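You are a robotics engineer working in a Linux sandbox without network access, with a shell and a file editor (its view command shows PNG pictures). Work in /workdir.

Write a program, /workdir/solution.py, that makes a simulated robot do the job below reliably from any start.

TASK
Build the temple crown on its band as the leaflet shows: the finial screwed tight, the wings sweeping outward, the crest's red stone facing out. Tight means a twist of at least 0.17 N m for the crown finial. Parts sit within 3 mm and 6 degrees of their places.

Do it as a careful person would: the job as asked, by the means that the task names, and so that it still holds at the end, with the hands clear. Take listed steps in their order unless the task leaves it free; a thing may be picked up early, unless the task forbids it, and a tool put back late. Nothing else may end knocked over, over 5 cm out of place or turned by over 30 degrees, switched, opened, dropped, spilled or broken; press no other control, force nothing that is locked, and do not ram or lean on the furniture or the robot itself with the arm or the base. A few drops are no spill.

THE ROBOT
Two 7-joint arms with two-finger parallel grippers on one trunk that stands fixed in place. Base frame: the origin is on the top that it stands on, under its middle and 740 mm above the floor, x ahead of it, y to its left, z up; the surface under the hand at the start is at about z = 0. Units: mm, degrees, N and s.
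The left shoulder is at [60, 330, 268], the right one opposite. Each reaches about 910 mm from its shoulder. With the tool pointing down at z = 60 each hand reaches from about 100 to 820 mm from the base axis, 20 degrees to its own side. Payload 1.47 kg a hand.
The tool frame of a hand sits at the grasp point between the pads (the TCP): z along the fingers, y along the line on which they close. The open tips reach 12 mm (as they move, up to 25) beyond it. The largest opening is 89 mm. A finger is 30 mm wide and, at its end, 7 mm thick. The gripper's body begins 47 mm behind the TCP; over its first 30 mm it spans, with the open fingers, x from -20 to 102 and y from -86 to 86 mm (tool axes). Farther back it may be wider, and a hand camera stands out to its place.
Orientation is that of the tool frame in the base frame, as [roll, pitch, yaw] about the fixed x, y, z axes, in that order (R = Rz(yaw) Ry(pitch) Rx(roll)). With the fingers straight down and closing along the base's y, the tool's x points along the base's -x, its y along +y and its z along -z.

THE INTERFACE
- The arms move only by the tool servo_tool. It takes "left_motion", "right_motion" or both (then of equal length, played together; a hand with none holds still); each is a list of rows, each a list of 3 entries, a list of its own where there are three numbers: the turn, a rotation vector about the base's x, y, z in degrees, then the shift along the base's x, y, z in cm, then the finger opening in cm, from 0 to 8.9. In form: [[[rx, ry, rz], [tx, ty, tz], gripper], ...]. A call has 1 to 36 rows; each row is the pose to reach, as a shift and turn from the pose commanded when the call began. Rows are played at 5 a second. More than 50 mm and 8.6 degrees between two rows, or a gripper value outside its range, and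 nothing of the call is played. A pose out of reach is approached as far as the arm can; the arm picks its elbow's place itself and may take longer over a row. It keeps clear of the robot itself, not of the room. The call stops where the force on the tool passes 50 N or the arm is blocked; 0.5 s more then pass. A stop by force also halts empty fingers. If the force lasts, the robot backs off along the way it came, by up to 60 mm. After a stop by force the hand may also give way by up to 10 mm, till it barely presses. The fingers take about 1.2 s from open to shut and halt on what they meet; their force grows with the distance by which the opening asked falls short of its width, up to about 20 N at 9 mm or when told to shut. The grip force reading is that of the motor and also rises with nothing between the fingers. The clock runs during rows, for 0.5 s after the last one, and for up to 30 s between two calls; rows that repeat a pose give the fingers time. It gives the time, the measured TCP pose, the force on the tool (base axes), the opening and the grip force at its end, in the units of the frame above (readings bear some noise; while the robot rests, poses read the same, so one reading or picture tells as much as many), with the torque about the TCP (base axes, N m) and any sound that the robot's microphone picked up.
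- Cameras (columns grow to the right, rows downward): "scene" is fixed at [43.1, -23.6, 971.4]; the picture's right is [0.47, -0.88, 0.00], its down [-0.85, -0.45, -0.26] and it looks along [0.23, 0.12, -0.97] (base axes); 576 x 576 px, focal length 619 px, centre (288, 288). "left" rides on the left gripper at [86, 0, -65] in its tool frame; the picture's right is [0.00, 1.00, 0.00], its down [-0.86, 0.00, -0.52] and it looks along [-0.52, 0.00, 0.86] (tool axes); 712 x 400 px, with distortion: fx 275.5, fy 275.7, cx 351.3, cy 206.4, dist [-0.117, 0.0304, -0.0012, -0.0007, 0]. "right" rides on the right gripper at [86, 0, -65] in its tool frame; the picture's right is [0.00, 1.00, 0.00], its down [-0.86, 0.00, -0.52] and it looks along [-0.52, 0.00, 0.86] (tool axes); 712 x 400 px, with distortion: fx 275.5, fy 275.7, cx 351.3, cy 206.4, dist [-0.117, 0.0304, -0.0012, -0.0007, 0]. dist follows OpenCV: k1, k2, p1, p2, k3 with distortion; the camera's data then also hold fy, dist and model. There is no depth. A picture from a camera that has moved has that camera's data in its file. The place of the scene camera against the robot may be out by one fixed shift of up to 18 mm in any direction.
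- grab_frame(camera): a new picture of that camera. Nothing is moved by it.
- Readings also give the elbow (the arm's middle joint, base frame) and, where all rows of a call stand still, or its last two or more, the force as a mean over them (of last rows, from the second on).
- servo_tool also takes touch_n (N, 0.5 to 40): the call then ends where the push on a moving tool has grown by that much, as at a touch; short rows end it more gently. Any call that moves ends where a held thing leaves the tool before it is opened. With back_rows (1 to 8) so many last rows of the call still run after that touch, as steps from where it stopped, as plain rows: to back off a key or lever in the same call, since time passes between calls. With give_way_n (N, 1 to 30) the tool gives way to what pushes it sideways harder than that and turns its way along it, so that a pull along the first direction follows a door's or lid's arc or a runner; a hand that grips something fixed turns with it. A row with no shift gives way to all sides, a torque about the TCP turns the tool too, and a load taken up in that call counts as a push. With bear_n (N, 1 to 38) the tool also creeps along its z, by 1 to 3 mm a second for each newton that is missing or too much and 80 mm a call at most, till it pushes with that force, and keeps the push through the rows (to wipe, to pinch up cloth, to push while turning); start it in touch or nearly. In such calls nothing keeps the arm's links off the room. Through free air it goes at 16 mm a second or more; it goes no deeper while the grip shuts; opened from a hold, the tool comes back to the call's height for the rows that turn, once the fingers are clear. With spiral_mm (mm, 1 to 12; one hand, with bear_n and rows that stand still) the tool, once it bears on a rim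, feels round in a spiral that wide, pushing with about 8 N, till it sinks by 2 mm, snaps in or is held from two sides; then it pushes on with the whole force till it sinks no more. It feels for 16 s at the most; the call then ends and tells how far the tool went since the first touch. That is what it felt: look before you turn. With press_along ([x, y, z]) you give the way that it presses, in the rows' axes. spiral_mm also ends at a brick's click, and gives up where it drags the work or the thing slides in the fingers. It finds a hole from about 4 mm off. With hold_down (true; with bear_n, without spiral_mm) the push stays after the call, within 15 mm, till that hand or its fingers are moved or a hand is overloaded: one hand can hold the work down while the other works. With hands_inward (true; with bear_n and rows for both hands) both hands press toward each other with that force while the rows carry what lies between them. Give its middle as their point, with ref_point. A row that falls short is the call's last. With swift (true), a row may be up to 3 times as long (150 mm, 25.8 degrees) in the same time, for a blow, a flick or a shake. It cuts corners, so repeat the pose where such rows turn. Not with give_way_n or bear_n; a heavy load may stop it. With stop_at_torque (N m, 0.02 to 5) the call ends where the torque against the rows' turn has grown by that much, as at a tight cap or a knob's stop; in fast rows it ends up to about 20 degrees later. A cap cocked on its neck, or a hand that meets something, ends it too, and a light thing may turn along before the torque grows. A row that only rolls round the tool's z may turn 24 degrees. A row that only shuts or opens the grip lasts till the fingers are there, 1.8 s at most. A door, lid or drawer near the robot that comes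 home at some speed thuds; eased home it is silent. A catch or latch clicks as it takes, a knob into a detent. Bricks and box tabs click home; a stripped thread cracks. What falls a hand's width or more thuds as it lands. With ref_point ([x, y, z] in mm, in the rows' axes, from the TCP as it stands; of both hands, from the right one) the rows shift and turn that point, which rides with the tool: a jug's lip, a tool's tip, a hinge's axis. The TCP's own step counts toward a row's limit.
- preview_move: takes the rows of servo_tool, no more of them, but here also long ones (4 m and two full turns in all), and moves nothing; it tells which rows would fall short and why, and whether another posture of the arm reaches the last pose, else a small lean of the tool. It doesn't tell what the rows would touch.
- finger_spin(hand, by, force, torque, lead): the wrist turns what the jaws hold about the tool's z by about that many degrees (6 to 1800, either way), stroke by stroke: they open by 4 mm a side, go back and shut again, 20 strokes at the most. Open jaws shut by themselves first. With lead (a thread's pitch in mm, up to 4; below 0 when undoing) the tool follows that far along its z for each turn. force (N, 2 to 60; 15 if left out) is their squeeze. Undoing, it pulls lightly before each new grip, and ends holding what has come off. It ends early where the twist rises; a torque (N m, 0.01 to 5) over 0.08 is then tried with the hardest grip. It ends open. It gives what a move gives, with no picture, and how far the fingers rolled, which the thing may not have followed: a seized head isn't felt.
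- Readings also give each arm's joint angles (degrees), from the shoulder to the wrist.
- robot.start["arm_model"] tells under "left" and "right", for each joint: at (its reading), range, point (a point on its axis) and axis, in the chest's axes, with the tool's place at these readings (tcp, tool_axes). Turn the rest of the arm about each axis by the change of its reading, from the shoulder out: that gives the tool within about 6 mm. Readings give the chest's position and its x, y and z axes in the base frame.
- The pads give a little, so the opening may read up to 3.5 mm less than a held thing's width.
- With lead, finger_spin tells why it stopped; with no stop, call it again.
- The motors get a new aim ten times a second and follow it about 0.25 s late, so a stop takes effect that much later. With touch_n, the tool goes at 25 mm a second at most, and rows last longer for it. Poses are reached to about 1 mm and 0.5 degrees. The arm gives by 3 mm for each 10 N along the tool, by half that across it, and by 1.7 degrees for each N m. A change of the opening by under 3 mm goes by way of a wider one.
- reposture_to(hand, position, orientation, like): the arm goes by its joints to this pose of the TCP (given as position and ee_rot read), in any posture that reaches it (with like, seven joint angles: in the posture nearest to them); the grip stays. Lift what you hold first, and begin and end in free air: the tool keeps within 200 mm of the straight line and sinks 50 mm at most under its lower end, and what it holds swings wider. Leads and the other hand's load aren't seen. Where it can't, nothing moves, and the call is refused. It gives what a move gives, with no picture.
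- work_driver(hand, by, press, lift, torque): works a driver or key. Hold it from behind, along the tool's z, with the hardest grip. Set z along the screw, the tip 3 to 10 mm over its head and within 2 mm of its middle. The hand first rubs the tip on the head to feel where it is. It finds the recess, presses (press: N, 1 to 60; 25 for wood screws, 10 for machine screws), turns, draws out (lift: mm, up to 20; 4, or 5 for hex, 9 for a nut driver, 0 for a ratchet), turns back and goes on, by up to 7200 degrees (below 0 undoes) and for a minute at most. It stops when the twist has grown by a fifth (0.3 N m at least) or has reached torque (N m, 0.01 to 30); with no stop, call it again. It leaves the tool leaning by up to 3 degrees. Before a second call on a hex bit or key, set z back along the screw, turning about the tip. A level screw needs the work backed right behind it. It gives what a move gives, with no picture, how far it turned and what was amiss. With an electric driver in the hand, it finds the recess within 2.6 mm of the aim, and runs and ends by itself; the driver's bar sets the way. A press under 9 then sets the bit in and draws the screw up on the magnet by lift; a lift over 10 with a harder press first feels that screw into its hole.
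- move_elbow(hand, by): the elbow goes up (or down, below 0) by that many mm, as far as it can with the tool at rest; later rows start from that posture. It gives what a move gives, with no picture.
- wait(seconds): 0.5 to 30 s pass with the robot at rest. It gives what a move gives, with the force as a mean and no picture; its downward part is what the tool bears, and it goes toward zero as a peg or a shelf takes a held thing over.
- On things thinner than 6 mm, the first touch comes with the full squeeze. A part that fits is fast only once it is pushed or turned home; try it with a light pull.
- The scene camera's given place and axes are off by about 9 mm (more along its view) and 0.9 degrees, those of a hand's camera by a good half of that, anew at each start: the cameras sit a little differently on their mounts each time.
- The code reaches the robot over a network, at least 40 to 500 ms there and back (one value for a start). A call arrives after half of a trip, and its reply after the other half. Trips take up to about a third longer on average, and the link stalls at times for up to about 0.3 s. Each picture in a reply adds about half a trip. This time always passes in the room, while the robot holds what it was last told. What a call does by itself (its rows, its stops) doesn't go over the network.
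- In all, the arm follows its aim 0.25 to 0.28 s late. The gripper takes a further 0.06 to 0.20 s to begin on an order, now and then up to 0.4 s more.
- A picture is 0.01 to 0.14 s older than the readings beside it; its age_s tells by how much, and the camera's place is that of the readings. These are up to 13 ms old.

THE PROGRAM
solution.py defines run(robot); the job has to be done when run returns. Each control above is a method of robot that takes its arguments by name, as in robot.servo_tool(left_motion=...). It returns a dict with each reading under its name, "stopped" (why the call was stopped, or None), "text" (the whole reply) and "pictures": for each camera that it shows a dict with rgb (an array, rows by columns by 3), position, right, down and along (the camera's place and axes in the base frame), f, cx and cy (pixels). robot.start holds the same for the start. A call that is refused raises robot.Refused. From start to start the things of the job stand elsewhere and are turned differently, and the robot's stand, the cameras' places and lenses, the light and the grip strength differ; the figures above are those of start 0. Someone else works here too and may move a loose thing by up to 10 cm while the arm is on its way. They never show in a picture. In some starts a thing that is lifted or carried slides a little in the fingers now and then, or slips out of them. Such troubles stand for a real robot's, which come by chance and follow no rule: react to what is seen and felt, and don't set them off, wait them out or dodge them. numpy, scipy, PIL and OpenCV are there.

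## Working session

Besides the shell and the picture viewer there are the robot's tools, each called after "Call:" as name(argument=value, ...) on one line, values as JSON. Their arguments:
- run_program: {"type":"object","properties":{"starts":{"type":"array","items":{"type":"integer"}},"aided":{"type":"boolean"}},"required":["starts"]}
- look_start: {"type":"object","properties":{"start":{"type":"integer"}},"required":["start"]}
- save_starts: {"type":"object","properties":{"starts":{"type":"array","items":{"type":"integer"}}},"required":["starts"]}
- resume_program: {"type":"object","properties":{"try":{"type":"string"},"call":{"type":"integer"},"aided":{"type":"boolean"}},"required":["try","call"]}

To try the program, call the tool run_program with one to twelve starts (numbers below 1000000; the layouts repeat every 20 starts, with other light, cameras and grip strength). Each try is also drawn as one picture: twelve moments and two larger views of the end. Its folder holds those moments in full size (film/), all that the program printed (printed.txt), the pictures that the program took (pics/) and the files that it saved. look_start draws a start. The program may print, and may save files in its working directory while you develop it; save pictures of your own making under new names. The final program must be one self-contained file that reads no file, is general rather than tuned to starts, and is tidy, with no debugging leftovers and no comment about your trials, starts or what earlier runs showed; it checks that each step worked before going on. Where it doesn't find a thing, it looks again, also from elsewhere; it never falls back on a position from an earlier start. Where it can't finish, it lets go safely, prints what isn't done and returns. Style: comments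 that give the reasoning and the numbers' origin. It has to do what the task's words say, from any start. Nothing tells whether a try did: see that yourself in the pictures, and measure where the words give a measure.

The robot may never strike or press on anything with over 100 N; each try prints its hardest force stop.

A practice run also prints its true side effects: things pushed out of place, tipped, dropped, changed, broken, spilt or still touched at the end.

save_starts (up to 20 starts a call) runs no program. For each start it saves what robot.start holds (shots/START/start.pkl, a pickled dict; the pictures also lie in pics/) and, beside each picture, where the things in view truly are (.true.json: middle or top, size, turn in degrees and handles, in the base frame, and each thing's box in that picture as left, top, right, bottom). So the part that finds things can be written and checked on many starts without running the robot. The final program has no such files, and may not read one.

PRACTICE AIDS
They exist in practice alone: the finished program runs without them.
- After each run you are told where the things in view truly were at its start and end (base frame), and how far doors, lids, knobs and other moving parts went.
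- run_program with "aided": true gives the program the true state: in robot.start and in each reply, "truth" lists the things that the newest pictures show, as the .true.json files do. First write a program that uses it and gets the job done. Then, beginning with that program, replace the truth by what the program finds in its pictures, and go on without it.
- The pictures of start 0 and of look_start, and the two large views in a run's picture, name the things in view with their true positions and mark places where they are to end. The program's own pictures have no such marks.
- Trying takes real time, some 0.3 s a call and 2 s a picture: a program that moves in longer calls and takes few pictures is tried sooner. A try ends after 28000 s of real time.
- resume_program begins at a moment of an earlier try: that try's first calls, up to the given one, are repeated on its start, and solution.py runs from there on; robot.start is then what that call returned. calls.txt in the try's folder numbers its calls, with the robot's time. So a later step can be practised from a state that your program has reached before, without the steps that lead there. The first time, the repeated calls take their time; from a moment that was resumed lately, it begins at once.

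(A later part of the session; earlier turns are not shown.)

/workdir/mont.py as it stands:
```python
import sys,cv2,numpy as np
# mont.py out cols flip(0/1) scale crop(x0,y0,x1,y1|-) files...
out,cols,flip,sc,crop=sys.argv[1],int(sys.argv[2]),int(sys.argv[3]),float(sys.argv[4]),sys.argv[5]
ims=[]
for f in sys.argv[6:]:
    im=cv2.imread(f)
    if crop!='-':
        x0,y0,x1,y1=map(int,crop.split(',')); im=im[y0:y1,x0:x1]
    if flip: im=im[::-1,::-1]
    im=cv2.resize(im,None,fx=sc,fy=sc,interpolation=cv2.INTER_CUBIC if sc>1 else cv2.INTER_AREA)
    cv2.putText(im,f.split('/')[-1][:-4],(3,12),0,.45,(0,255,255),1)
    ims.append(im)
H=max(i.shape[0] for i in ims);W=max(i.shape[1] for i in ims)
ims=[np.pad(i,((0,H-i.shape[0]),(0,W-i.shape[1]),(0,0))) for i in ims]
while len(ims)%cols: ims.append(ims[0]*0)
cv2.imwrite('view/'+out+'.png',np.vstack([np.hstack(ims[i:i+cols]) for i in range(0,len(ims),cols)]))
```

```bash
cd /workdir; cat > dev/ba.py <<'E'
import pickle,numpy as np,cv2,glob,sys
from scipy.spatial.transform import Rotation as Rot
from scipy.optimize import least_squares
np.set_printoptions(precision=3,suppress=True,linewidth=200)
C0=Rot.from_euler('xyz',[-31.1,0,90],degrees=True).as_matrix(); c0=np.array([86,0,-65.])
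def load(h):
    P=[pickle.load(open(f,'rb')) for f in sorted(glob.glob(f'runs/005_start0/{h}*.pkl'))]
    return P
sift=cv2.SIFT_create(contrastThreshold=0.01,enable_precise_upscale=True)
def K(p): return np.array([[p['f'],0,p['cx']],[0,p['fy'],p['cy']],[0,0,1]])
def pose(p,mode):
    if mode=='cam':
        C=np.array([p['right'],p['down'],p['along']]).T; return p['position'],Rot.from_matrix(C).as_matrix()
    t,R=p['tool']; return t+R@c0,R@C0
for h in ('right','left'):
    P=load(h); F=[]
    for p in P:
        g=cv2.cvtColor(p['rgb'],cv2.COLOR_RGB2GRAY); m=np.full(g.shape,255,np.uint8); m[240:,:300]=0; m[240:,420:]=0
        k,d=sift.detectAndCompute(g,m); F.append((np.array([a.pt for a in k]),d))
    M=[]
    for i in range(len(P)):
        for j in range(i):
            ms=cv2.BFMatcher().knnMatch(F[i][1],F[j][1],k=2)
            for a,b in ms:
                if a.distance<.65*b.distance: M.append((i,j,*F[i][0][a.queryIdx],*F[j][0][a.trainIdx]))
    M=np.array(M); I=M[:,0].astype(int);J=M[:,1].astype(int)
    for mode in('cam','tool'):
      for intr in (0,1):
        T=[pose(p,mode) for p in P]; tp=np.array([t[0] for t in T]); TR=np.array([t[1] for t in T])
        def res(x):
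            k=K(P[0]).copy(); dist=P[0]['dist'].copy()
            if intr: k[0,0]*=1+x[6]/100;k[1,1]*=1+x[6]/100;k[0,2]+=x[7];k[1,2]+=x[8];dist[0]+=x[9]/100
            def ray(uv):
                n=cv2.undistortPointsIter(uv.reshape(-1,1,2).copy(),k,dist,None,None,(3,20,1e-9)).reshape(-1,2); r=np.c_[n,np.ones(len(n))]; return r/np.linalg.norm(r,axis=1)[:,None]
            R=TR@Rot.from_rotvec(x[3:6],degrees=True).as_matrix(); o=tp+TR@x[:3]
            a=np.einsum('nij,nj->ni',R[I],ray(M[:,2:4])); b=np.einsum('nij,nj->ni',R[J],ray(M[:,4:6]))
            e=o[J]-o[I]; na=np.cross(e,a); nb=np.cross(e,b)
            return 275*np.einsum('ni,ni->n',na,b)/np.sqrt((na**2).sum(1)+(nb**2).sum(1)+1)
        x=np.zeros(10 if intr else 6)
        for fs in (3,1,.3): r=least_squares(res,x,loss='cauchy',f_scale=fs,diff_step=None,x_scale=1); x=r.x
        e=np.abs(res(x)); print(h,mode,len(M),x,'median',np.median(e),'cost',r.cost)
E
python3 dev/ba.py
```

```text
right cam 3974 [-1.867  3.03  -9.752  0.2    0.453  0.117] median 0.34520717283870794 cost 584.9059111522039
right cam 3974 [ -2.135   3.036 -10.43    0.135   0.42    0.119   0.241  -0.416   0.343   0.006] median 0.34072824265789614 cost 584.0388098891473
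right tool 3974 [-1.87   1.804 -8.08   0.093  0.464  0.072] median 0.4372575439347804 cost 602.1318353087571
right tool 3974 [-2.97   0.793 -9.614  0.114  0.354  0.125  0.613 -1.55  -0.943  0.066] median 0.43040973820154244 cost 600.1133544029033
left cam 4284 [-3.287 -1.483  9.011 -0.523  0.352 -0.382] median 0.23663965434166948 cost 548.6156769986469
left cam 4284 [-3.486 -1.668  8.3   -0.554  0.305 -0.368  0.323 -0.425  0.01  -0.052] median 0.23490473350339725 cost 547.8944648258738
left tool 4284 [-3.076 -1.375  8.554 -0.44   0.283 -0.318] median 0.2522016416691973 cost 553.4226348664747
left tool 4284 [-3.236 -1.298  8.258 -0.541  0.247 -0.315  0.126 -0.352  0.61  -0.036] median 0.25441736642685603 cost 552.9643607310263
```

```bash
cd /workdir; cat >> dev/ba.py <<'E'
    T=[pose(p,'cam') for p in P]; tp=np.array([t[0] for t in T]); TR=np.array([t[1] for t in T])
    k=K(P[0]); dist=P[0]['dist']
    def ray(uv):
        n=cv2.undistortPointsIter(uv.reshape(-1,1,2).copy(),k,dist,None,None,(3,20,1e-9)).reshape(-1,2); r=np.c_[n,np.ones(len(n))]; return r/np.linalg.norm(r,axis=1)[:,None]
    ra,rb=ray(M[:,2:4]),ray(M[:,4:6])
    def res2(x):
        d=x[6:].reshape(-1,6)
        R=Rot.from_rotvec(d[:,3:],degrees=True).as_matrix()@TR@Rot.from_rotvec(x[3:6],degrees=True).as_matrix(); o=tp+TR@x[:3]+d[:,:3]
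        a=np.einsum('nij,nj->ni',R[I],ra); b=np.einsum('nij,nj->ni',R[J],rb)
        e=o[J]-o[I]; na=np.cross(e,a); nb=np.cross(e,b)
        return np.r_[275*np.einsum('ni,ni->n',na,b)/np.sqrt((na**2).sum(1)+(nb**2).sum(1)+1),(d*[.3,.3,.3,1.5,1.5,1.5]).ravel()]
    y=np.r_[x[:6],np.zeros(6*len(P))]
    for fs in (.5,): r=least_squares(res2,y,loss='cauchy',f_scale=fs); y=r.x
    print('free',y[:6],np.median(np.abs(res2(y)[:len(M)])))
    for p,d in zip(P,y[6:].reshape(-1,6)):
        t,R=pose(p,'tool'); tc,Rc=pose(p,'cam'); print(d,'| tool-cam',t-tc,Rot.from_matrix(R@Rc.T).as_rotvec(degrees=True),p['age_s'])
E
python3 dev/ba.py
```

```text
right cam 3974 [-1.867  3.03  -9.752  0.2    0.453  0.117] median 0.34520717283870794 cost 584.9059111522039
right cam 3974 [ -2.135   3.036 -10.43    0.135   0.42    0.119   0.241  -0.416   0.343   0.006] median 0.34072824265789614 cost 584.0388098891473
right tool 3974 [-1.87   1.804 -8.08   0.093  0.464  0.072] median 0.4372575439347804 cost 602.1318353087571
right tool 3974 [-2.97   0.793 -9.614  0.114  0.354  0.125  0.613 -1.55  -0.943  0.066] median 0.43040973820154244 cost 600.1133544029033
free [-2.161  2.031 -9.635  0.05   0.489  0.022] 0.31229074578514393
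[ 0.193 -0.055  0.264 -0.023  0.093  0.047] | tool-cam [-0.4 -0.   0.3] [-0.151 -0.028 -0.046] 0.038
[ 0.168 -0.391 -0.542  0.071  0.016 -0.008] | tool-cam [-0.313  0.089  0.138] [-0.115 -0.028 -0.066] 0.049
[ 0.234 -0.201  0.147  0.061  0.098  0.093] | tool-cam [-0.408  0.68   1.122] [-0.288  0.294 -0.027] 0.024
[ 0.087  0.345 -0.9   -0.172 -0.118 -0.03 ] | tool-cam [-0.239 -0.199  0.449] [-0.093 -0.071 -0.103] 0.051
[-0.188  0.069  0.034  0.045 -0.012  0.052] | tool-cam [-0.4    0.01   0.499] [-0.103 -0.062 -0.018] 0.032
[-0.18  -0.268 -0.577 -0.029 -0.031  0.044] | tool-cam [-0.663  0.163  0.4  ] [-0.186 -0.074 -0.079] 0.031
[-0.422 -0.134 -0.063  0.026 -0.083  0.018] | tool-cam [-0.527 -0.144  0.749] [-0.13   0.005 -0.057] 0.026
[ 0.076 -0.039  0.617  0.016  0.049 -0.008] | tool-cam [-0.666 -0.392  0.55 ] [-0.06  -0.064 -0.085] 0.018
[ 0.207  0.699  0.326 -0.154  0.004 -0.079] | tool-cam [-0.603 -0.605  0.137] [-0.12  -0.063 -0.088] 0.025
[-0.518 -0.197  0.349  0.022 -0.081 -0.026] | tool-cam [-1.117 -0.25   0.746] [-0.09  -0.137 -0.027] 0.031
[-0.205 -0.458  0.123  0.027 -0.061  0.021] | tool-cam [-1.008  0.128  0.629] [-0.168 -0.148 -0.041] 0.037
[ 0.091  0.821  0.374 -0.195  0.057 -0.087] | tool-cam [-0.885 -0.256  0.418] [-0.091 -0.068 -0.002] 0.026
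[ 0.417  0.022 -0.357 -0.03   0.101 -0.039] | tool-cam [-0.362 -0.273  0.297] [-0.166 -0.062  0.005] 0.045
left cam 4284 [-3.287 -1.483  9.011 -0.523  0.352 -0.382] median 0.23663965434166948 cost 548.6156769986469
left cam 4284 [-3.486 -1.668  8.3   -0.554  0.305 -0.368  0.323 -0.425  0.01  -0.052] median 0.23490473350339725 cost 547.8944648258738
left tool 4284 [-3.076 -1.375  8.554 -0.44   0.283 -0.318] median 0.2522016416691973 cost 553.4226348664747
left tool 4284 [-3.236 -1.298  8.258 -0.541  0.247 -0.315  0.126 -0.352  0.61  -0.036] median 0.25441736642685603 cost 552.9643607310263
free [-2.964 -1.159  8.032 -0.484  0.244 -0.34 ] 0.20622168923142126
[ 0.67  -0.046  0.983 -0.016  0.144  0.005] | tool-cam [ 0.2 -0.2  1.2] [-0.138 -0.036 -0.057] 0.019
[-0.457 -0.155  0.125  0.018 -0.076 -0.055] | tool-cam [ 0.336 -0.317  0.779] [-0.109 -0.063 -0.06 ] 0.037
[ 0.553 -0.792  0.336  0.096  0.064  0.066] | tool-cam [ 0.337 -0.4    1.152] [-0.115 -0.078 -0.103] 0.038
[-1.114  1.228 -1.873 -0.329 -0.391 -0.062] | tool-cam [ 0.329 -0.426  0.999] [-0.088  0.015 -0.019] 0.035
[ 0.217 -0.282 -0.312  0.08   0.012  0.062] | tool-cam [ 0.2   -0.437  0.8  ] [-0.119 -0.016 -0.032] 0.036
[ 0.06  -0.348 -0.626  0.053 -0.018  0.016] | tool-cam [ 0.502 -0.147  1.049] [-0.149 -0.051 -0.028] 0.034
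[-0.11   0.294 -0.094 -0.066 -0.042  0.018] | tool-cam [ 0.604 -0.484  1.149] [-0.093 -0.031 -0.017] 0.042
[-0.119  0.943  0.056 -0.189  0.018 -0.009] | tool-cam [-0.06  -0.804  1.299] [-0.056  0.002 -0.017] 0.018
[-0.014  0.058  0.072 -0.014 -0.019 -0.024] | tool-cam [-0.01  -0.929  0.844] [-0.086 -0.099 -0.1  ] 0.038
[ 0.178 -0.267 -0.1    0.033 -0.017 -0.022] | tool-cam [ 0.07  -1.175  0.932] [-0.046 -0.075 -0.103] 0.044
[-0.124 -0.294 -0.     0.02  -0.074 -0.013] | tool-cam [ 0.121 -1.079  0.832] [-0.045 -0.077 -0.003] 0.026
[-0.232 -0.57   0.338  0.141 -0.003  0.031] | tool-cam [ 0.127 -0.656  1.118] [-0.05  -0.015 -0.038] 0.042
[ 0.271  0.811  0.248 -0.164  0.197  0.015] | tool-cam [ 0.386 -0.243  1.139] [-0.089 -0.005 -0.026] 0.018
```

```bash
cd /workdir; cat > dev/vis0.py <<'E'
import pickle,numpy as np,cv2,glob,sys
from scipy.spatial.transform import Rotation as Rot
from scipy.optimize import least_squares
from scipy.ndimage import map_coordinates
np.set_printoptions(precision=2,suppress=True,linewidth=200)
def rz(a): return Rot.from_euler('z',a,degrees=True).as_matrix()
class V:
    def __init__(s,p,cal=np.zeros(6)):
        if isinstance(p,str): p=pickle.load(open(p,'rb'))
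        s.p=p; s.rgb=p['rgb']; s.set(cal)
    def set(s,cal):
        p=s.p; C=Rot.from_matrix(np.array([p['right'],p['down'],p['along']]).T).as_matrix()
        s.o=p['position']+C@cal[:3]; s.R=C@Rot.from_rotvec(cal[3:],degrees=True).as_matrix()
    def proj(s,P):
        p=s.p; q=(np.asarray(P,float)-s.o)@s.R; x=q[...,0]/q[...,2]; y=q[...,1]/q[...,2]; r=x*x+y*y
        k1,k2,p1,p2,k3=p.get('dist',np.zeros(5)); g=1+r*(k1+r*(k2+r*k3))
        return np.stack([p['f']*(x*g+2*p1*x*y+p2*(r+2*x*x))+p['cx'],p.get('fy',p['f'])*(y*g+p1*(r+2*y*y)+2*p2*x*y)+p['cy']],-1)
    def plane(s,o,ex,ey,w,h,res):
        u,v=np.meshgrid(np.arange(-w/2,w/2,1/res),np.arange(h/2,-h/2,-1/res))
        uv=s.proj(np.array(o)+u[...,None]*np.array(ex)+v[...,None]*np.array(ey)).astype('f4')
        return cv2.remap(s.rgb,uv[...,0],uv[...,1],cv2.INTER_CUBIC)
def grid(im,w,h,res,step=10):
    im=im.copy()
    for u in np.arange(-(w//2//step)*step,w/2,step):
        for v in np.arange(-(h//2//step)*step,h/2,step):
            cv2.drawMarker(im,(int(round((u+w/2)*res)),int(round((h/2-v)*res))),(0,255,255) if u and v else (0,255,0),cv2.MARKER_CROSS,4)
    return im
CR=np.array([-2,2.6,-9.7,.15,.47,.08]); CL=np.array([-3.2,-1.4,8.6,-.5,.32,-.37])
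def save(n,ims,cols):
    ims=list(ims)
    while len(ims)%cols: ims.append(ims[0]*0)
    cv2.imwrite(f'view/{n}.png',np.vstack([np.hstack(ims[i:i+cols]) for i in range(0,len(ims),cols)])[:,:,::-1])
E
cat > dev/m1.py <<'E'
from vis0 import *
vs=[V(f'runs/004_start0/band{i}.pkl',CR) for i in range(6)]
R=rz(149)
save('a',[grid(vs[i].plane([300,64,z],R[:,0],R[:,1],140,110,5.5),140,110,5.5) for i,z in ((5,60),(1,60),(4,60),(0,60))],2)
E
PYTHONPATH=dev python3 dev/m1.py
```

```text
Traceback (most recent call last):
  File "/workdir/dev/m1.py", line 1, in <module>
    from vis0 import *
  File "/workdir/dev/vis0.py", line 1, in <module>
    import pickle,numpy as np,cv2,glob,sys
ModuleNotFoundError: No module named 'cv2'
```

View /workdir/view/a.png

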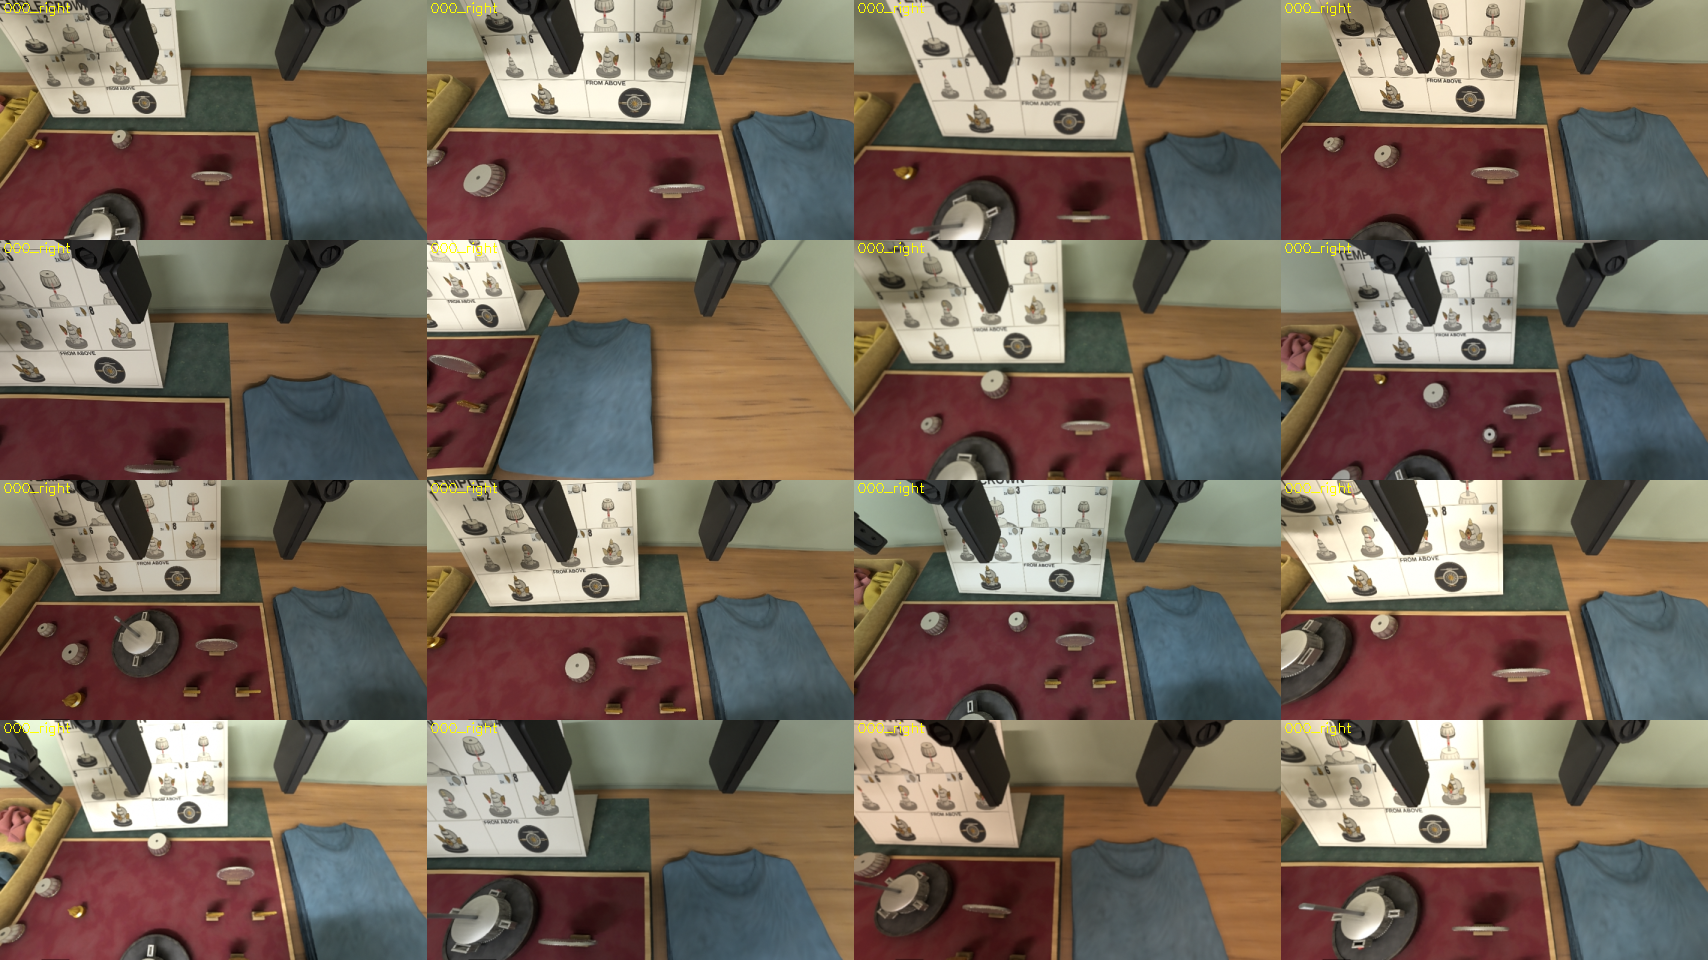

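```bash
cd /workdir; python3 dev/m1.py
```

```text
(no output)
```

View /workdir/view/a.png

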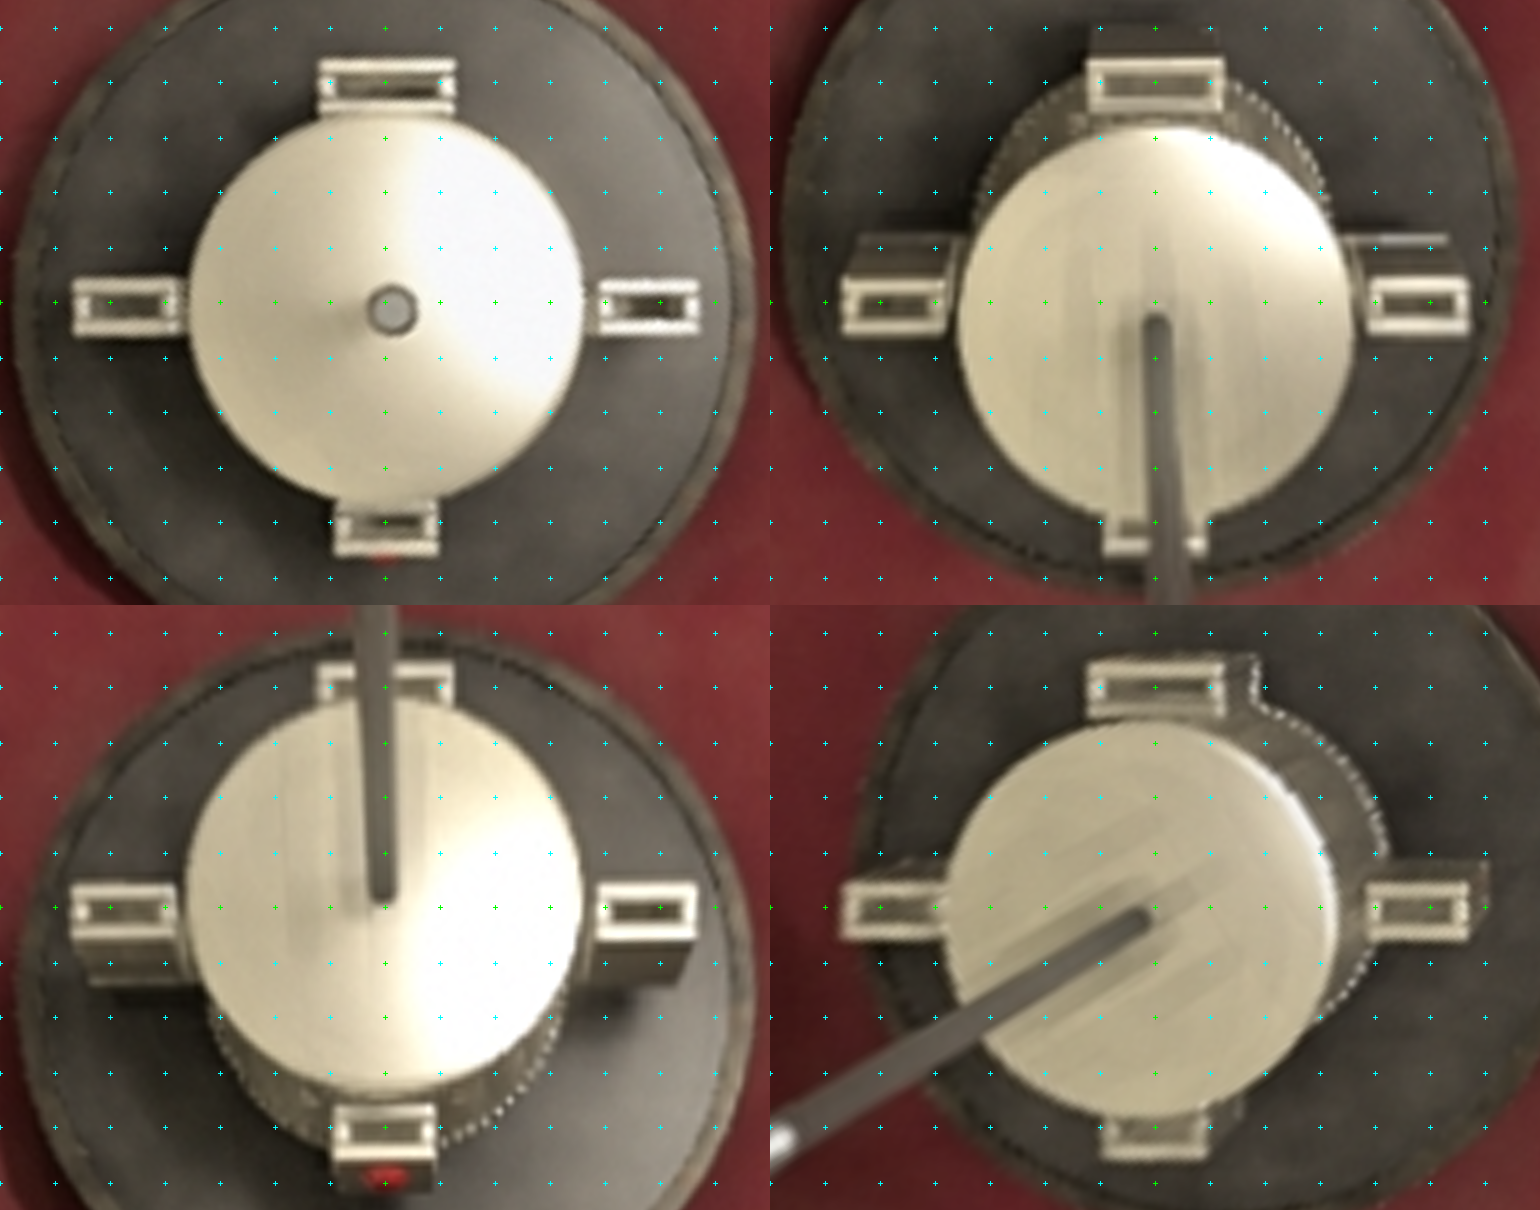

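```bash
cd /workdir; cat > dev/base.py <<'E'
import numpy as np, cv2, pickle, os, time
from scipy.spatial.transform import Rotation as Rot
np.set_printoptions(precision=2,suppress=True,linewidth=200)
def rz(a): return Rot.from_euler('z',a,degrees=True).as_matrix()
def ry(a): return Rot.from_euler('y',a,degrees=True).as_matrix()
def rx(a): return Rot.from_euler('x',a,degrees=True).as_matrix()
def rv(v): return Rot.from_rotvec(v,degrees=True).as_matrix()
def lg(R): return Rot.from_matrix(R).as_rotvec(degrees=True)
def wrap(a): return (a+180)%360-180
OUT=np.diag([1.,-1,-1])
def ori(head,tilt=0): return rz(head)@ry(-tilt)@OUT   # camera side toward heading; tilt>0 lifts the camera side
CAM=np.array([86.,0,-65])
SH={'left':np.array([60,330.]),'right':np.array([60,-330.])}
def split(R):
    z=R[:,2]; ax=np.cross([0,0,-1],z); s=np.linalg.norm(ax); sw=ax/max(s,1e-9)*np.degrees(np.arctan2(s,-z[2]))
    x=(rv(-sw)@R)[:,0]; return sw,np.degrees(np.arctan2(x[1],x[0]))
def azi(h,p): d=np.array(p)[:2]-SH[h]; return np.degrees(np.arctan2(d[1],d[0]))
class Bot:
    def __init__(s,robot):
        s.r=robot; s.last=robot.start; s.grip={h:min(89,robot.start[h+'_width']) for h in('left','right')}
    def pose(s,h):
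        return np.array(s.last[h+'_position'],float),Rot.from_euler('xyz',s.last[h+'_ee_rot'],degrees=True).as_matrix()
    def path(s,h,p,R,step,astep):
        p0,R0=s.pose(h); sw0,t0=split(R0); sw1,t1=split(R); p=np.array(p,float)
        j7=s.last[h+'_joint angles'][6]
        rel0=-j7+wrap(t0-azi(h,p0)+j7); rel1=wrap(t1-azi(h,p))
        dt=rel1-rel0+azi(h,p)-azi(h,p0)
        if abs(wrap(dt))<15 and np.linalg.norm(p-p0)<60: dt=wrap(dt)
        n=int(max(1,np.ceil(np.linalg.norm(p-p0)/step),np.ceil(np.hypot(dt,np.linalg.norm(sw1-sw0))*1.05/astep)))
        return [(p0+(p-p0)*k/n, rv(sw0+(sw1-sw0)*k/n)@ori(t0+dt*k/n)) for k in range(1,n+1)]
    def go(s,h,p=None,R=None,g=None,step=40,astep=8,hold=0,quiet=False,**kw):
        p0,R0=s.pose(h)
        if p is None:p=p0
        if R is None:R=R0
        if g is not None: s.grip[h]=g
        path=s.path(h,p,R,step,astep); path+=[path[-1]]*hold
        while path:
            part,path=path[:20],path[20:]
            s.last=s.r.servo_tool(**{h+'_motion':[[lg(b@R0.T).tolist(),((a-p0)/10).tolist(),s.grip[h]/10] for a,b in part]},**kw)
            p0,R0=part[-1]
            if s.last['stopped']: break
        if not quiet: s.show(h,'go',p,R)
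        return s.last
    def show(s,h,tag,p=None,R=None):
        p1,R1=s.pose(h); L=s.last
        print(tag,h[0],p1,'' if p is None else f'err {p1-p} {lg(R1@R.T)}','F',L[h+'_contact_force'],'T',L[h+'_wrist_torque'],'w',L[h+'_width'],L[h+'_grasp_force'],'J',np.round(L[h+'_joint angles']).astype(int),'ez',L[h+'_elbow'][2],L['stopped'],'t',L['clock'])
    def snap(s,c,name):
        r=s.r.grab_frame(camera=c); p=r['pictures'][c]
        p=dict(p); p['tools']={h:s.pose(h) for h in SH}; p['truth']=r.get('truth'); p['widths']={h:s.last[h+'_width'] for h in SH}
        pickle.dump(p,open(name+'.pkl','wb')); cv2.imwrite(name+'.png',p['rgb'][:,:,::-1]); return p
    def lookat(s,h,target,R,dist,**kw):
        along=R@np.array([-.516,0,.8565]); return s.go(h,np.array(target)-along*dist-R@CAM,R,**kw)
E
cat > dev/e4.py <<'E'
def run(robot):
    b=Bot(robot)
    b.go('left',[350,330,300],ori(0)); b.go('right',[350,-200,300],ori(25))
    print(robot.grab_frame(camera='right').keys())
    for p in ([300,-100,250],[400,0,250],[250,-250,200]):
        for k in range(4): b.go('right',p,ori(25),hold=1)
    b.lookat('right',[275,-150,50],ori(0,-25),260,hold=3); b.snap('right','back0')
    b.lookat('right',[355,-150,60],ori(0,-25),190,hold=3); b.snap('right','back1')
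    b.go('right',[350,-200,300],ori(25))
    b.lookat('right',[109,-74,20],ori(20,0),190,hold=3); b.snap('right','small0')
    b.lookat('right',[109,-74,20],ori(-60,-10),190,hold=3); b.snap('right','small1')
    b.lookat('right',[109,-74,20],ori(0,-10),330,hold=3); b.snap('right','mast0')
    b.lookat('right',[50,0,100],ori(-30,-30),330,hold=3); b.snap('right','mast1')
    b.lookat('right',[50,0,100],ori(20,-30),330,hold=3); b.snap('right','mast2')
    b.go('right',[350,-100,300],ori(90))
    b.lookat('left',[350,-100,350],ori(-90,105),260,hold=3)
    for g in (89,56,25,4):
        b.go('right',g=g,hold=5); b.snap('left',f'grip{g}')
    b.go('right',[350,-100,300],ori(0),hold=3); b.snap('left','gripside')
    b.go('left',[350,330,300],ori(0))
    for R in (ori(90,45),ori(-90,45),ori(170,45)):
        b.go('right',[300,-150,250],R)
    b.last=robot.reposture_to(hand='right',position=[300,-150,250],orientation=[180,0,0],like=[35,-20,0,120,0,80,0]); b.show('right','rep'); print(b.last['text'])
E
cat dev/base.py dev/e4.py > solution.py
```

```text
(no output)
```

Call:
run_program(starts=[0], aided=true)

```text
start 0: the program ran to its end; ended at 105 s after 52 calls; force stops 0; side effects: none; picture: runs/006_start0/film.png
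truly, at the start (base frame, mm): bedded crown band middle [300.0, 64.0, 85.0], turned 149.0 degrees; large crown tier middle [276.0, 313.0, 28.0], turned 8.0 degrees; medium crown tier middle [148.0, 207.0, 21.0], turned -132.0 degrees; small crown tier middle [109.0, -74.0, 12.0], turned -55.0 degrees; round crown fan middle [355.0, -150.0, 60.0], turned -90.0 degrees; leaf crest middle [195.0, -150.0, 48.0], turned -90.0 degrees; crown wing middle [275.0, -105.0, 46.0], turned -90.0 degrees; crown wing middle [275.0, -205.0, 46.0], turned -90.0 degrees; crown finial middle [423.0, 228.0, 33.0], turned 144.0 degrees; red work board middle [320.0, 50.0, 13.0], turned -90.0 degrees; blue work t-shirt middle [299.0, 490.0, 50.0]; crown leaflet middle [610.0, 56.0, 133.0], turned -89.0 degrees; yellow polishing cloth middle [541.0, 441.0, 20.0]; washing basket middle [385.0, 494.0, 30.0], turned -90.0 degrees; folded blue t-shirt middle [345.0, -436.0, 29.0], turned -90.0 degrees; pink polishing cloth middle [539.0, 544.0, 27.0]
truly, at the end (base frame, mm): bedded crown band middle [300.0, 64.0, 85.0], turned 149.0 degrees; large crown tier middle [276.0, 313.0, 28.0], turned 8.0 degrees; medium crown tier middle [148.0, 207.0, 21.0], turned -132.0 degrees; small crown tier middle [109.0, -74.0, 12.0], turned -55.0 degrees; round crown fan middle [355.0, -150.0, 60.0], turned -90.0 degrees; leaf crest middle [195.0, -150.0, 48.0], turned -90.0 degrees; crown wing middle [275.0, -105.0, 46.0], turned -90.0 degrees; crown wing middle [275.0, -205.0, 46.0], turned -90.0 degrees; crown finial middle [423.0, 228.0, 33.0], turned 144.0 degrees; red work board middle [320.0, 50.0, 13.0], turned -90.0 degrees; blue work t-shirt middle [299.0, 490.0, 50.0]; washing basket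 middle [385.0, 494.0, 30.0], turned -90.0 degrees; yellow polishing cloth middle [541.0, 441.0, 20.0]; folded blue t-shirt middle [345.0, -436.0, 29.0], turned -90.0 degrees; folded blue t-shirt middle [359.0, -434.0, 9.0], turned -91.0 degrees; crown leaflet middle [610.0, 56.0, 133.0], turned -89.0 degrees
66.  294.9 304.3] err [ 16.   230.12 -51.41] [  0.5  142.8  109.18] F [0.0, -0.1, 0.0] T [-0.02, 0.02, 0.01] w 88.9 0.1 J [ 146 -108  -21  122  -60  156 -176] ez 220.8 None t 62.3
go r [349.6 -99.6 299.6] err [0. 0. 0.] [0. 0. 0.] F [0.5, 0.0, -0.1] T [0.01, 0.02, 0.03] w 88.9 0.1 J [ 20 -22  16 126   6  76 -57] ez 555.7 None t 64.5
go r [349.6 -99.6 299.6] err [0. 0. 0.] [0. 0. 0.] F [-0.1, 0.0, 0.8] T [-0.01, 0.0, 0.0] w 56.1 0.0 J [ 20 -22  16 126   6  76 -57] ez 555.7 None t 67.8
go r [349.6 -99.6 299.6] err [0. 0. 0.] [0. 0. 0.] F [0.6, -0.8, 0.6] T [-0.01, 0.0, 0.06] w 24.5 0.1 J [ 20 -22  16 126   6  76 -57] ez 555.7 None t 70.8
go r [349.6 -99.6 299.5] err [ 0.   0.  -0.1] [0. 0. 0.] F [-0.4, 0.1, -0.5] T [0.02, -0.02, -0.02] w 4.0 0.1 J [ 20 -22  16 126   6  76 -57] ez 555.7 None t 73.9
go r [348.7 -99.6 301. ] err [-1.3  0.4  1. ] [ 0.1 -0.2  0.1] F [-0.5, 1.1, 0.4] T [0.03, 0.01, -0.02] w 4.0 0.1 J [  4 -25  29 126  12  76  27] ez 553.1 None t 78.4
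go l [366.  294.9 304.3] err [ 16.  -35.1   4.3] [-0.16  0.16 89.6 ] F [-0.3, 0.3, -0.1] T [-0.03, 0.0, 0.0] w 88.9 0.0 J [ 146 -108  -21  122  -60  156 -176] ez 220.8 None t 80.2
go r [ 300.9 -151.   249.8] err [ 0.9 -1.  -0.2] [ 0.1  -0.21 -0.01] F [-0.4, 0.3, 0.9] T [0.02, 0.0, 0.02] w 4.0 0.0 J [ 30 -50 -20 163  34  57 -92] ez 493.6 None t 84.0
go r [ 300.7 -150.   249.9] err [ 0.7  0.  -0.1] [ 0.2  -0.07 -0.23] F [-0.2, -0.2, -0.6] T [-0.02, 0.0, 0.0] w 4.0 0.1 J [-38 -52  76 124   9  94 109] ez 454.6 None t 91.2
go r [ 299.  -148.8  249.7] err [-1.   1.2 -0.3] [-0.03  0.21  0.07] F [-1.0, -0.6, 0.1] T [0.03, 0.01, -0.02] w 4.0 0.0 J [  -7   -2   26  120   21  103 -154] ez 561.7 None t 100.2
rep r [ 299.8 -150.5  249.7]  F [0.0, -0.2, 0.8] T [0.03, 0.01, 0.0] w 4.0 0.0 J [  5 -39  26 144  16  73  21] ez 523.8 None t 104.6
clock: 104.6
left_position: [366.0, 294.9, 304.3]
left_ee_rot: [180.0, 0.2, 89.6]
left_contact_force: [0.0, 0.0, 0.4]
left_wrist_torque: [0.02, 0.02, -0.02]
left_width: 88.9
left_grasp_force: 0.0
left_joint angles: [146.0, -108.5, -21.4, 121.9, -60.4, 156.3, -175.5]
left_elbow: [315.2, 481.1, 220.8]
right_position: [299.8, -150.5, 249.7]
right_ee_rot: [179.8, 0.2, 0.0]
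right_contact_force: [0.0, -0.2, 0.8]
right_wrist_torque: [0.03, 0.01, 0.0]
right_width: 4.0
right_grasp_force: 0.0
right_joint angles: [5.2, -39.0, 25.7, 143.8, 16.5, 73.3, 20.7]
right_elbow: [-88.1, -319.4, 523.8]
chest position: [-0.0, 0.2, 267.9]
chest axes: [[1.0, 0.0, 0.0], [0.0, 1.0, 0.0], [0.0, 0.0, 1.0]]
```

```bash
cd /workdir; R=$(ls -d runs/* | tail -1); cat $R/printed.txt | cut -c1-260; python3 mont.py a 3 1 0.85 - $R/{back0,back1,small0,small1,mast0,mast1,mast2,grip89,grip4,gripside}.png
```

```text
go l [366.  294.8 304. ] err [ 16.  -35.2   4. ] [-0.16  0.16 89.6 ] F [0.5, -0.9, -0.6] T [-0.03, 0.04, 0.0] w 88.9 0.0 J [ 146 -109  -21  122  -60  156 -175] ez 220.7 None t 4.7
go r [ 349.8 -199.8  300.1] err [-0.2  0.2  0.1] [-0.05 -0.13 -0.  ] F [0.1, -0.4, 0.5] T [-0.01, 0.0, 0.0] w 88.9 0.0 J [ 16 -32   6 134   3  78  -4] ez 541.5 None t 10.7
dict_keys(['stopped', 'text', 'taken', 'truth', 'pictures'])
go r [298.6 -99.5 249.8] err [-1.4  0.5 -0.2] [ 0.1   0.27 -0.  ] F [1.0, -1.7, 0.6] T [0.02, -0.01, -0.02] w 88.9 0.1 J [ 22 -30  19 139  10  69  10] ez 546.4 None t 13.2
go r [ 301.7 -100.9  249.6] err [ 1.7 -0.9 -0.4] [-0.31 -0.04  0.  ] F [0.1, 0.0, 0.1] T [0.01, -0.04, 0.05] w 88.9 0.1 J [ 22 -29  19 139   9  69  10] ez 547.5 None t 14.5
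go r [299.5 -99.6 250.7] err [-0.5  0.4  0.7] [ 0.31 -0.19  0.  ] F [0.2, 0.3, 1.0] T [0.01, 0.02, -0.01] w 88.9 0.0 J [ 22 -30  18 140  10  69  10] ez 545.8 None t 15.8
go r [ 300.2 -100.4  250.9] err [ 0.2 -0.4  0.9] [ 0.14  0.18 -0.  ] F [1.1, 0.4, -0.1] T [-0.01, 0.0, -0.01] w 88.9 0.1 J [ 22 -30  18 139  10  69  10] ez 547.7 None t 17.1
go r [399.9   1.4 248.2] err [-0.1  1.4 -1.8] [-0.27 -0.13  0.1 ] F [-0.7, 0.5, -0.4] T [0.03, -0.02, 0.01] w 88.9 0.0 J [ 20   0  25 113   0  67  20] ez 561.6 None t 18.9
go r [400.1  -0.6 250.4] err [ 0.1 -0.6  0.4] [ 0.18  0.08 -0.  ] F [0.9, 0.4, -0.2] T [-0.01, 0.02, 0.01] w 88.9 0.1 J [ 20   0  24 113   0  67  19] ez 561.0 None t 20.3
go r [399.6   0.5 250.4] err [-0.4  0.5  0.4] [-0.27 -0.13  0.1 ] F [0.0, -0.1, -0.2] T [-0.02, -0.01, 0.0] w 88.9 0.0 J [ 20   0  25 113   0  67  20] ez 561.4 None t 21.6
go r [400.3  -0.5 250.4] err [ 0.3 -0.5  0.4] [ 0.18  0.08 -0.  ] F [-0.1, 0.4, -1.0] T [-0.01, 0.0, 0.0] w 88.9 0.0 J [ 20   0  24 113   0  67  19] ez 560.8 None t 22.9
go r [ 246.9 -249.8  200. ] err [-3.1  0.2  0. ] [0.31 0.04 0.  ] F [-0.5, -0.2, 0.1] T [-0.02, 0.0, 0.0] w 88.9 0.0 J [ 17 -59   5 164   5  74  -7] ez 463.5 None t 25.6
go r [ 251.5 -249.8  200.1] err [1.5 0.2 0.1] [-0.27 -0.13 -0.  ] F [-0.1, -0.5, 0.1] T [-0.01, 0.0, 0.0] w 88.9 0.1 J [ 17 -58   5 164   4  74  -7] ez 468.8 None t 26.9
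go r [ 250.6 -250.3  200.3] err [ 0.6 -0.3  0.3] [-0.23 -0.22 -0.  ] F [-0.7, 0.3, -0.7] T [0.0, 0.03, -0.01] w 88.9 0.0 J [ 17 -58   5 164   4  74  -7] ez 466.7 None t 28.2
go r [ 250.1 -249.4  199.1] err [ 0.1  0.6 -0.9] [ 0.18  0.08 -0.  ] F [-0.6, 0.0, 1.0] T [-0.02, 0.01, -0.01] w 88.9 0.0 J [ 17 -58   5 164   5  74  -7] ez 466.5 None t 29.5
go r [ 385.7 -151.5  172.4] err [ 0.41 -1.5  -0.16] [ 0.18  0.1  -0.38] F [-0.6, -0.7, 0.4] T [-0.02, 0.03, 0.0] w 88.9 0.0 J [ 12   4  11 121   9  79  20] ez 556.6 None t 32.0
go r [ 407.9 -149.6  143.1] err [ 0.68  0.4  -0.39] [-0.27  0.2   0.23] F [1.3, -0.4, 1.0] T [0.0, -0.02, 0.0] w 88.9 0.1 J [ 12  10  10 118   8  76  19] ez 546.1 None t 34.3
go r [ 350.4 -201.3  299. ] err [ 0.4 -1.3 -1. ] [ 0.04 -0.09 -0.2 ] F [-0.5, 0.8, 0.0] T [-0.02, 0.02, 0.0] w 88.9 0.1 J [ 14 -32   8 134   4  78  -5] ez 542.6 None t 37.5
go r [120.4 -67.9 118.4] err [0.09 1.98 0.67] [0.09 0.03 0.2 ] F [0.4, 0.6, -0.3] T [0.0, 0.01, 0.03] w 88.9 0.0 J [ 38 -41  43 163  33  54  31] ez 515.2 None t 40.8
go r [ 123.3 -100.1  115.3] err [-0.11 -1.13  1.14] [0.22 0.01 0.08] F [-1.1, -0.4, -0.5] T [-0.04, 0.0, 0.02] w 88.9 0.1 J [ 31 -60  44 172  52  64  92] ez 446.4 None t 45.9
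go r [229.8 -74.1 220. ] err [ 0.01 -0.1   0.3 ] [ 0.1  -0.2  -0.32] F [-0.3, 0.4, 0.2] T [0.01, -0.06, -0.01] w 88.9 0.0 J [ 21 -30  26 142  21  74  36] ez 547.3 None t 49.6
go r [208.  -90.8 246.2] err [ 0.55  0.11 -0.15] [-0.12 -0.04  0.35] F [-0.6, -0.2, 0.3] T [0.03, 0.02, 0.0] w 88.9 0.0 J [ 16 -33  17 144  34  86  50] ez 542.3 None t 52.7
go r [220.9  61.8 246. ] err [ 0.05 -0.38 -0.35] [-0.08 -0.03 -0.15] F [0.2, -0.7, 0.3] T [-0.01, -0.01, -0.03] w 88.9 0.0 J [ 27  11  33 103  13  91  38] ez 550.1 None t 56.5
go r [349.5 -99.6 299.6] err [-0.5  0.4 -0.4] [-0.2 -0.   0.2] F [0.4, -0.2, 0.2] T [0.03, -0.02, -0.02] w 88.9 0.1 J [ 20 -22  15 126   6  75 -57] ez 561.8 None t 60.1
go l [366.  294.9 304.3] err [ 16.   230.12 -51.41] [  0.5  142.8  109.18] F [0.0, -0.1, 0.0] T [-0.02, 0.02, 0.01] w 88.9 0.1 J [ 146 -108  -21  122  -60  156 -176] ez 220.8 None t 62.3
go r [349.6 -99.6 299.6] err [0. 0. 0.] [0. 0. 0.] F [0.5, 0.0, -0.1] T [0.01, 0.02, 0.03] w 88.9 0.1 J [ 20 -22  16 126   6  76 -57] ez 555.7 None t 64.5
go r [349.6 -99.6 299.6] err [0. 0. 0.] [0. 0. 0.] F [-0.1, 0.0, 0.8] T [-0.01, 0.0, 0.0] w 56.1 0.0 J [ 20 -22  16 126   6  76 -57] ez 555.7 None t 67.8
go r [349.6 -99.6 299.6] err [0. 0. 0.] [0. 0. 0.] F [0.6, -0.8, 0.6] T [-0.01, 0.0, 0.06] w 24.5 0.1 J [ 20 -22  16 126   6  76 -57] ez 555.7 None t 70.8
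go r [349.6 -99.6 299.5] err [ 0.   0.  -0.1] [0. 0. 0.] F [-0.4, 0.1, -0.5] T [0.02, -0.02, -0.02] w 4.0 0.1 J [ 20 -22  16 126   6  76 -57] ez 555.7 None t 73.9
go r [348.7 -99.6 301. ] err [-1.3  0.4  1. ] [ 0.1 -0.2  0.1] F [-0.5, 1.1, 0.4] T [0.03, 0.01, -0.02] w 4.0 0.1 J [  4 -25  29 126  12  76  27] ez 553.1 None t 78.4
go l [366.  294.9 304.3] err [ 16.  -35.1   4.3] [-0.16  0.16 89.6 ] F [-0.3, 0.3, -0.1] T [-0.03, 0.0, 0.0] w 88.9 0.0 J [ 146 -108  -21  122  -60  156 -176] ez 220.8 None t 80.2
go r [ 300.9 -151.   249.8] err [ 0.9 -1.  -0.2] [ 0.1  -0.21 -0.01] F [-0.4, 0.3, 0.9] T [0.02, 0.0, 0.02] w 4.0 0.0 J [ 30 -50 -20 163  34  57 -92] ez 493.6 None t 84.0
go r [ 300.7 -150.   249.9] err [ 0.7  0.  -0.1] [ 0.2  -0.07 -0.23] F [-0.2, -0.2, -0.6] T [-0.02, 0.0, 0.0] w 4.0 0.1 J [-38 -52  76 124   9  94 109] ez 454.6 None t 91.2
go r [ 299.  -148.8  249.7] err [-1.   1.2 -0.3] [-0.03  0.21  0.07] F [-1.0, -0.6, 0.1] T [0.03, 0.01, -0.02] w 4.0 0.0 J [  -7   -2   26  120   21  103 -154] ez 561.7 None t 100.2
rep r [ 299.8 -150.5  249.7]  F [0.0, -0.2, 0.8] T [0.03, 0.01, 0.0] w 4.0 0.0 J [  5 -39  26 144  16  73  21] ez 523.8 None t 104.6
clock: 104.6
left_position: [366.0, 294.9, 304.3]
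left_ee_rot: [180.0, 0.2, 89.6]
left_contact_force: [0.0, 0.0, 0.4]
left_wrist_torque: [0.02, 0.02, -0.02]
left_width: 88.9
left_grasp_force: 0.0
left_joint angles: [146.0, -108.5, -21.4, 121.9, -60.4, 156.3, -175.5]
left_elbow: [315.2, 481.1, 220.8]
right_position: [299.8, -150.5, 249.7]
right_ee_rot: [179.8, 0.2, 0.0]
right_contact_force: [0.0, -0.2, 0.8]
right_wrist_torque: [0.03, 0.01, 0.0]
right_width: 4.0
right_grasp_force: 0.0
right_joint angles: [5.2, -39.0, 25.7, 143.8, 16.5, 73.3, 20.7]
right_elbow: [-88.1, -319.4, 523.8]
chest position: [-0.0, 0.2, 267.9]
chest axes: [[1.0, 0.0, 0.0], [0.0, 1.0, 0.0], [0.0, 0.0, 1.0]]
```

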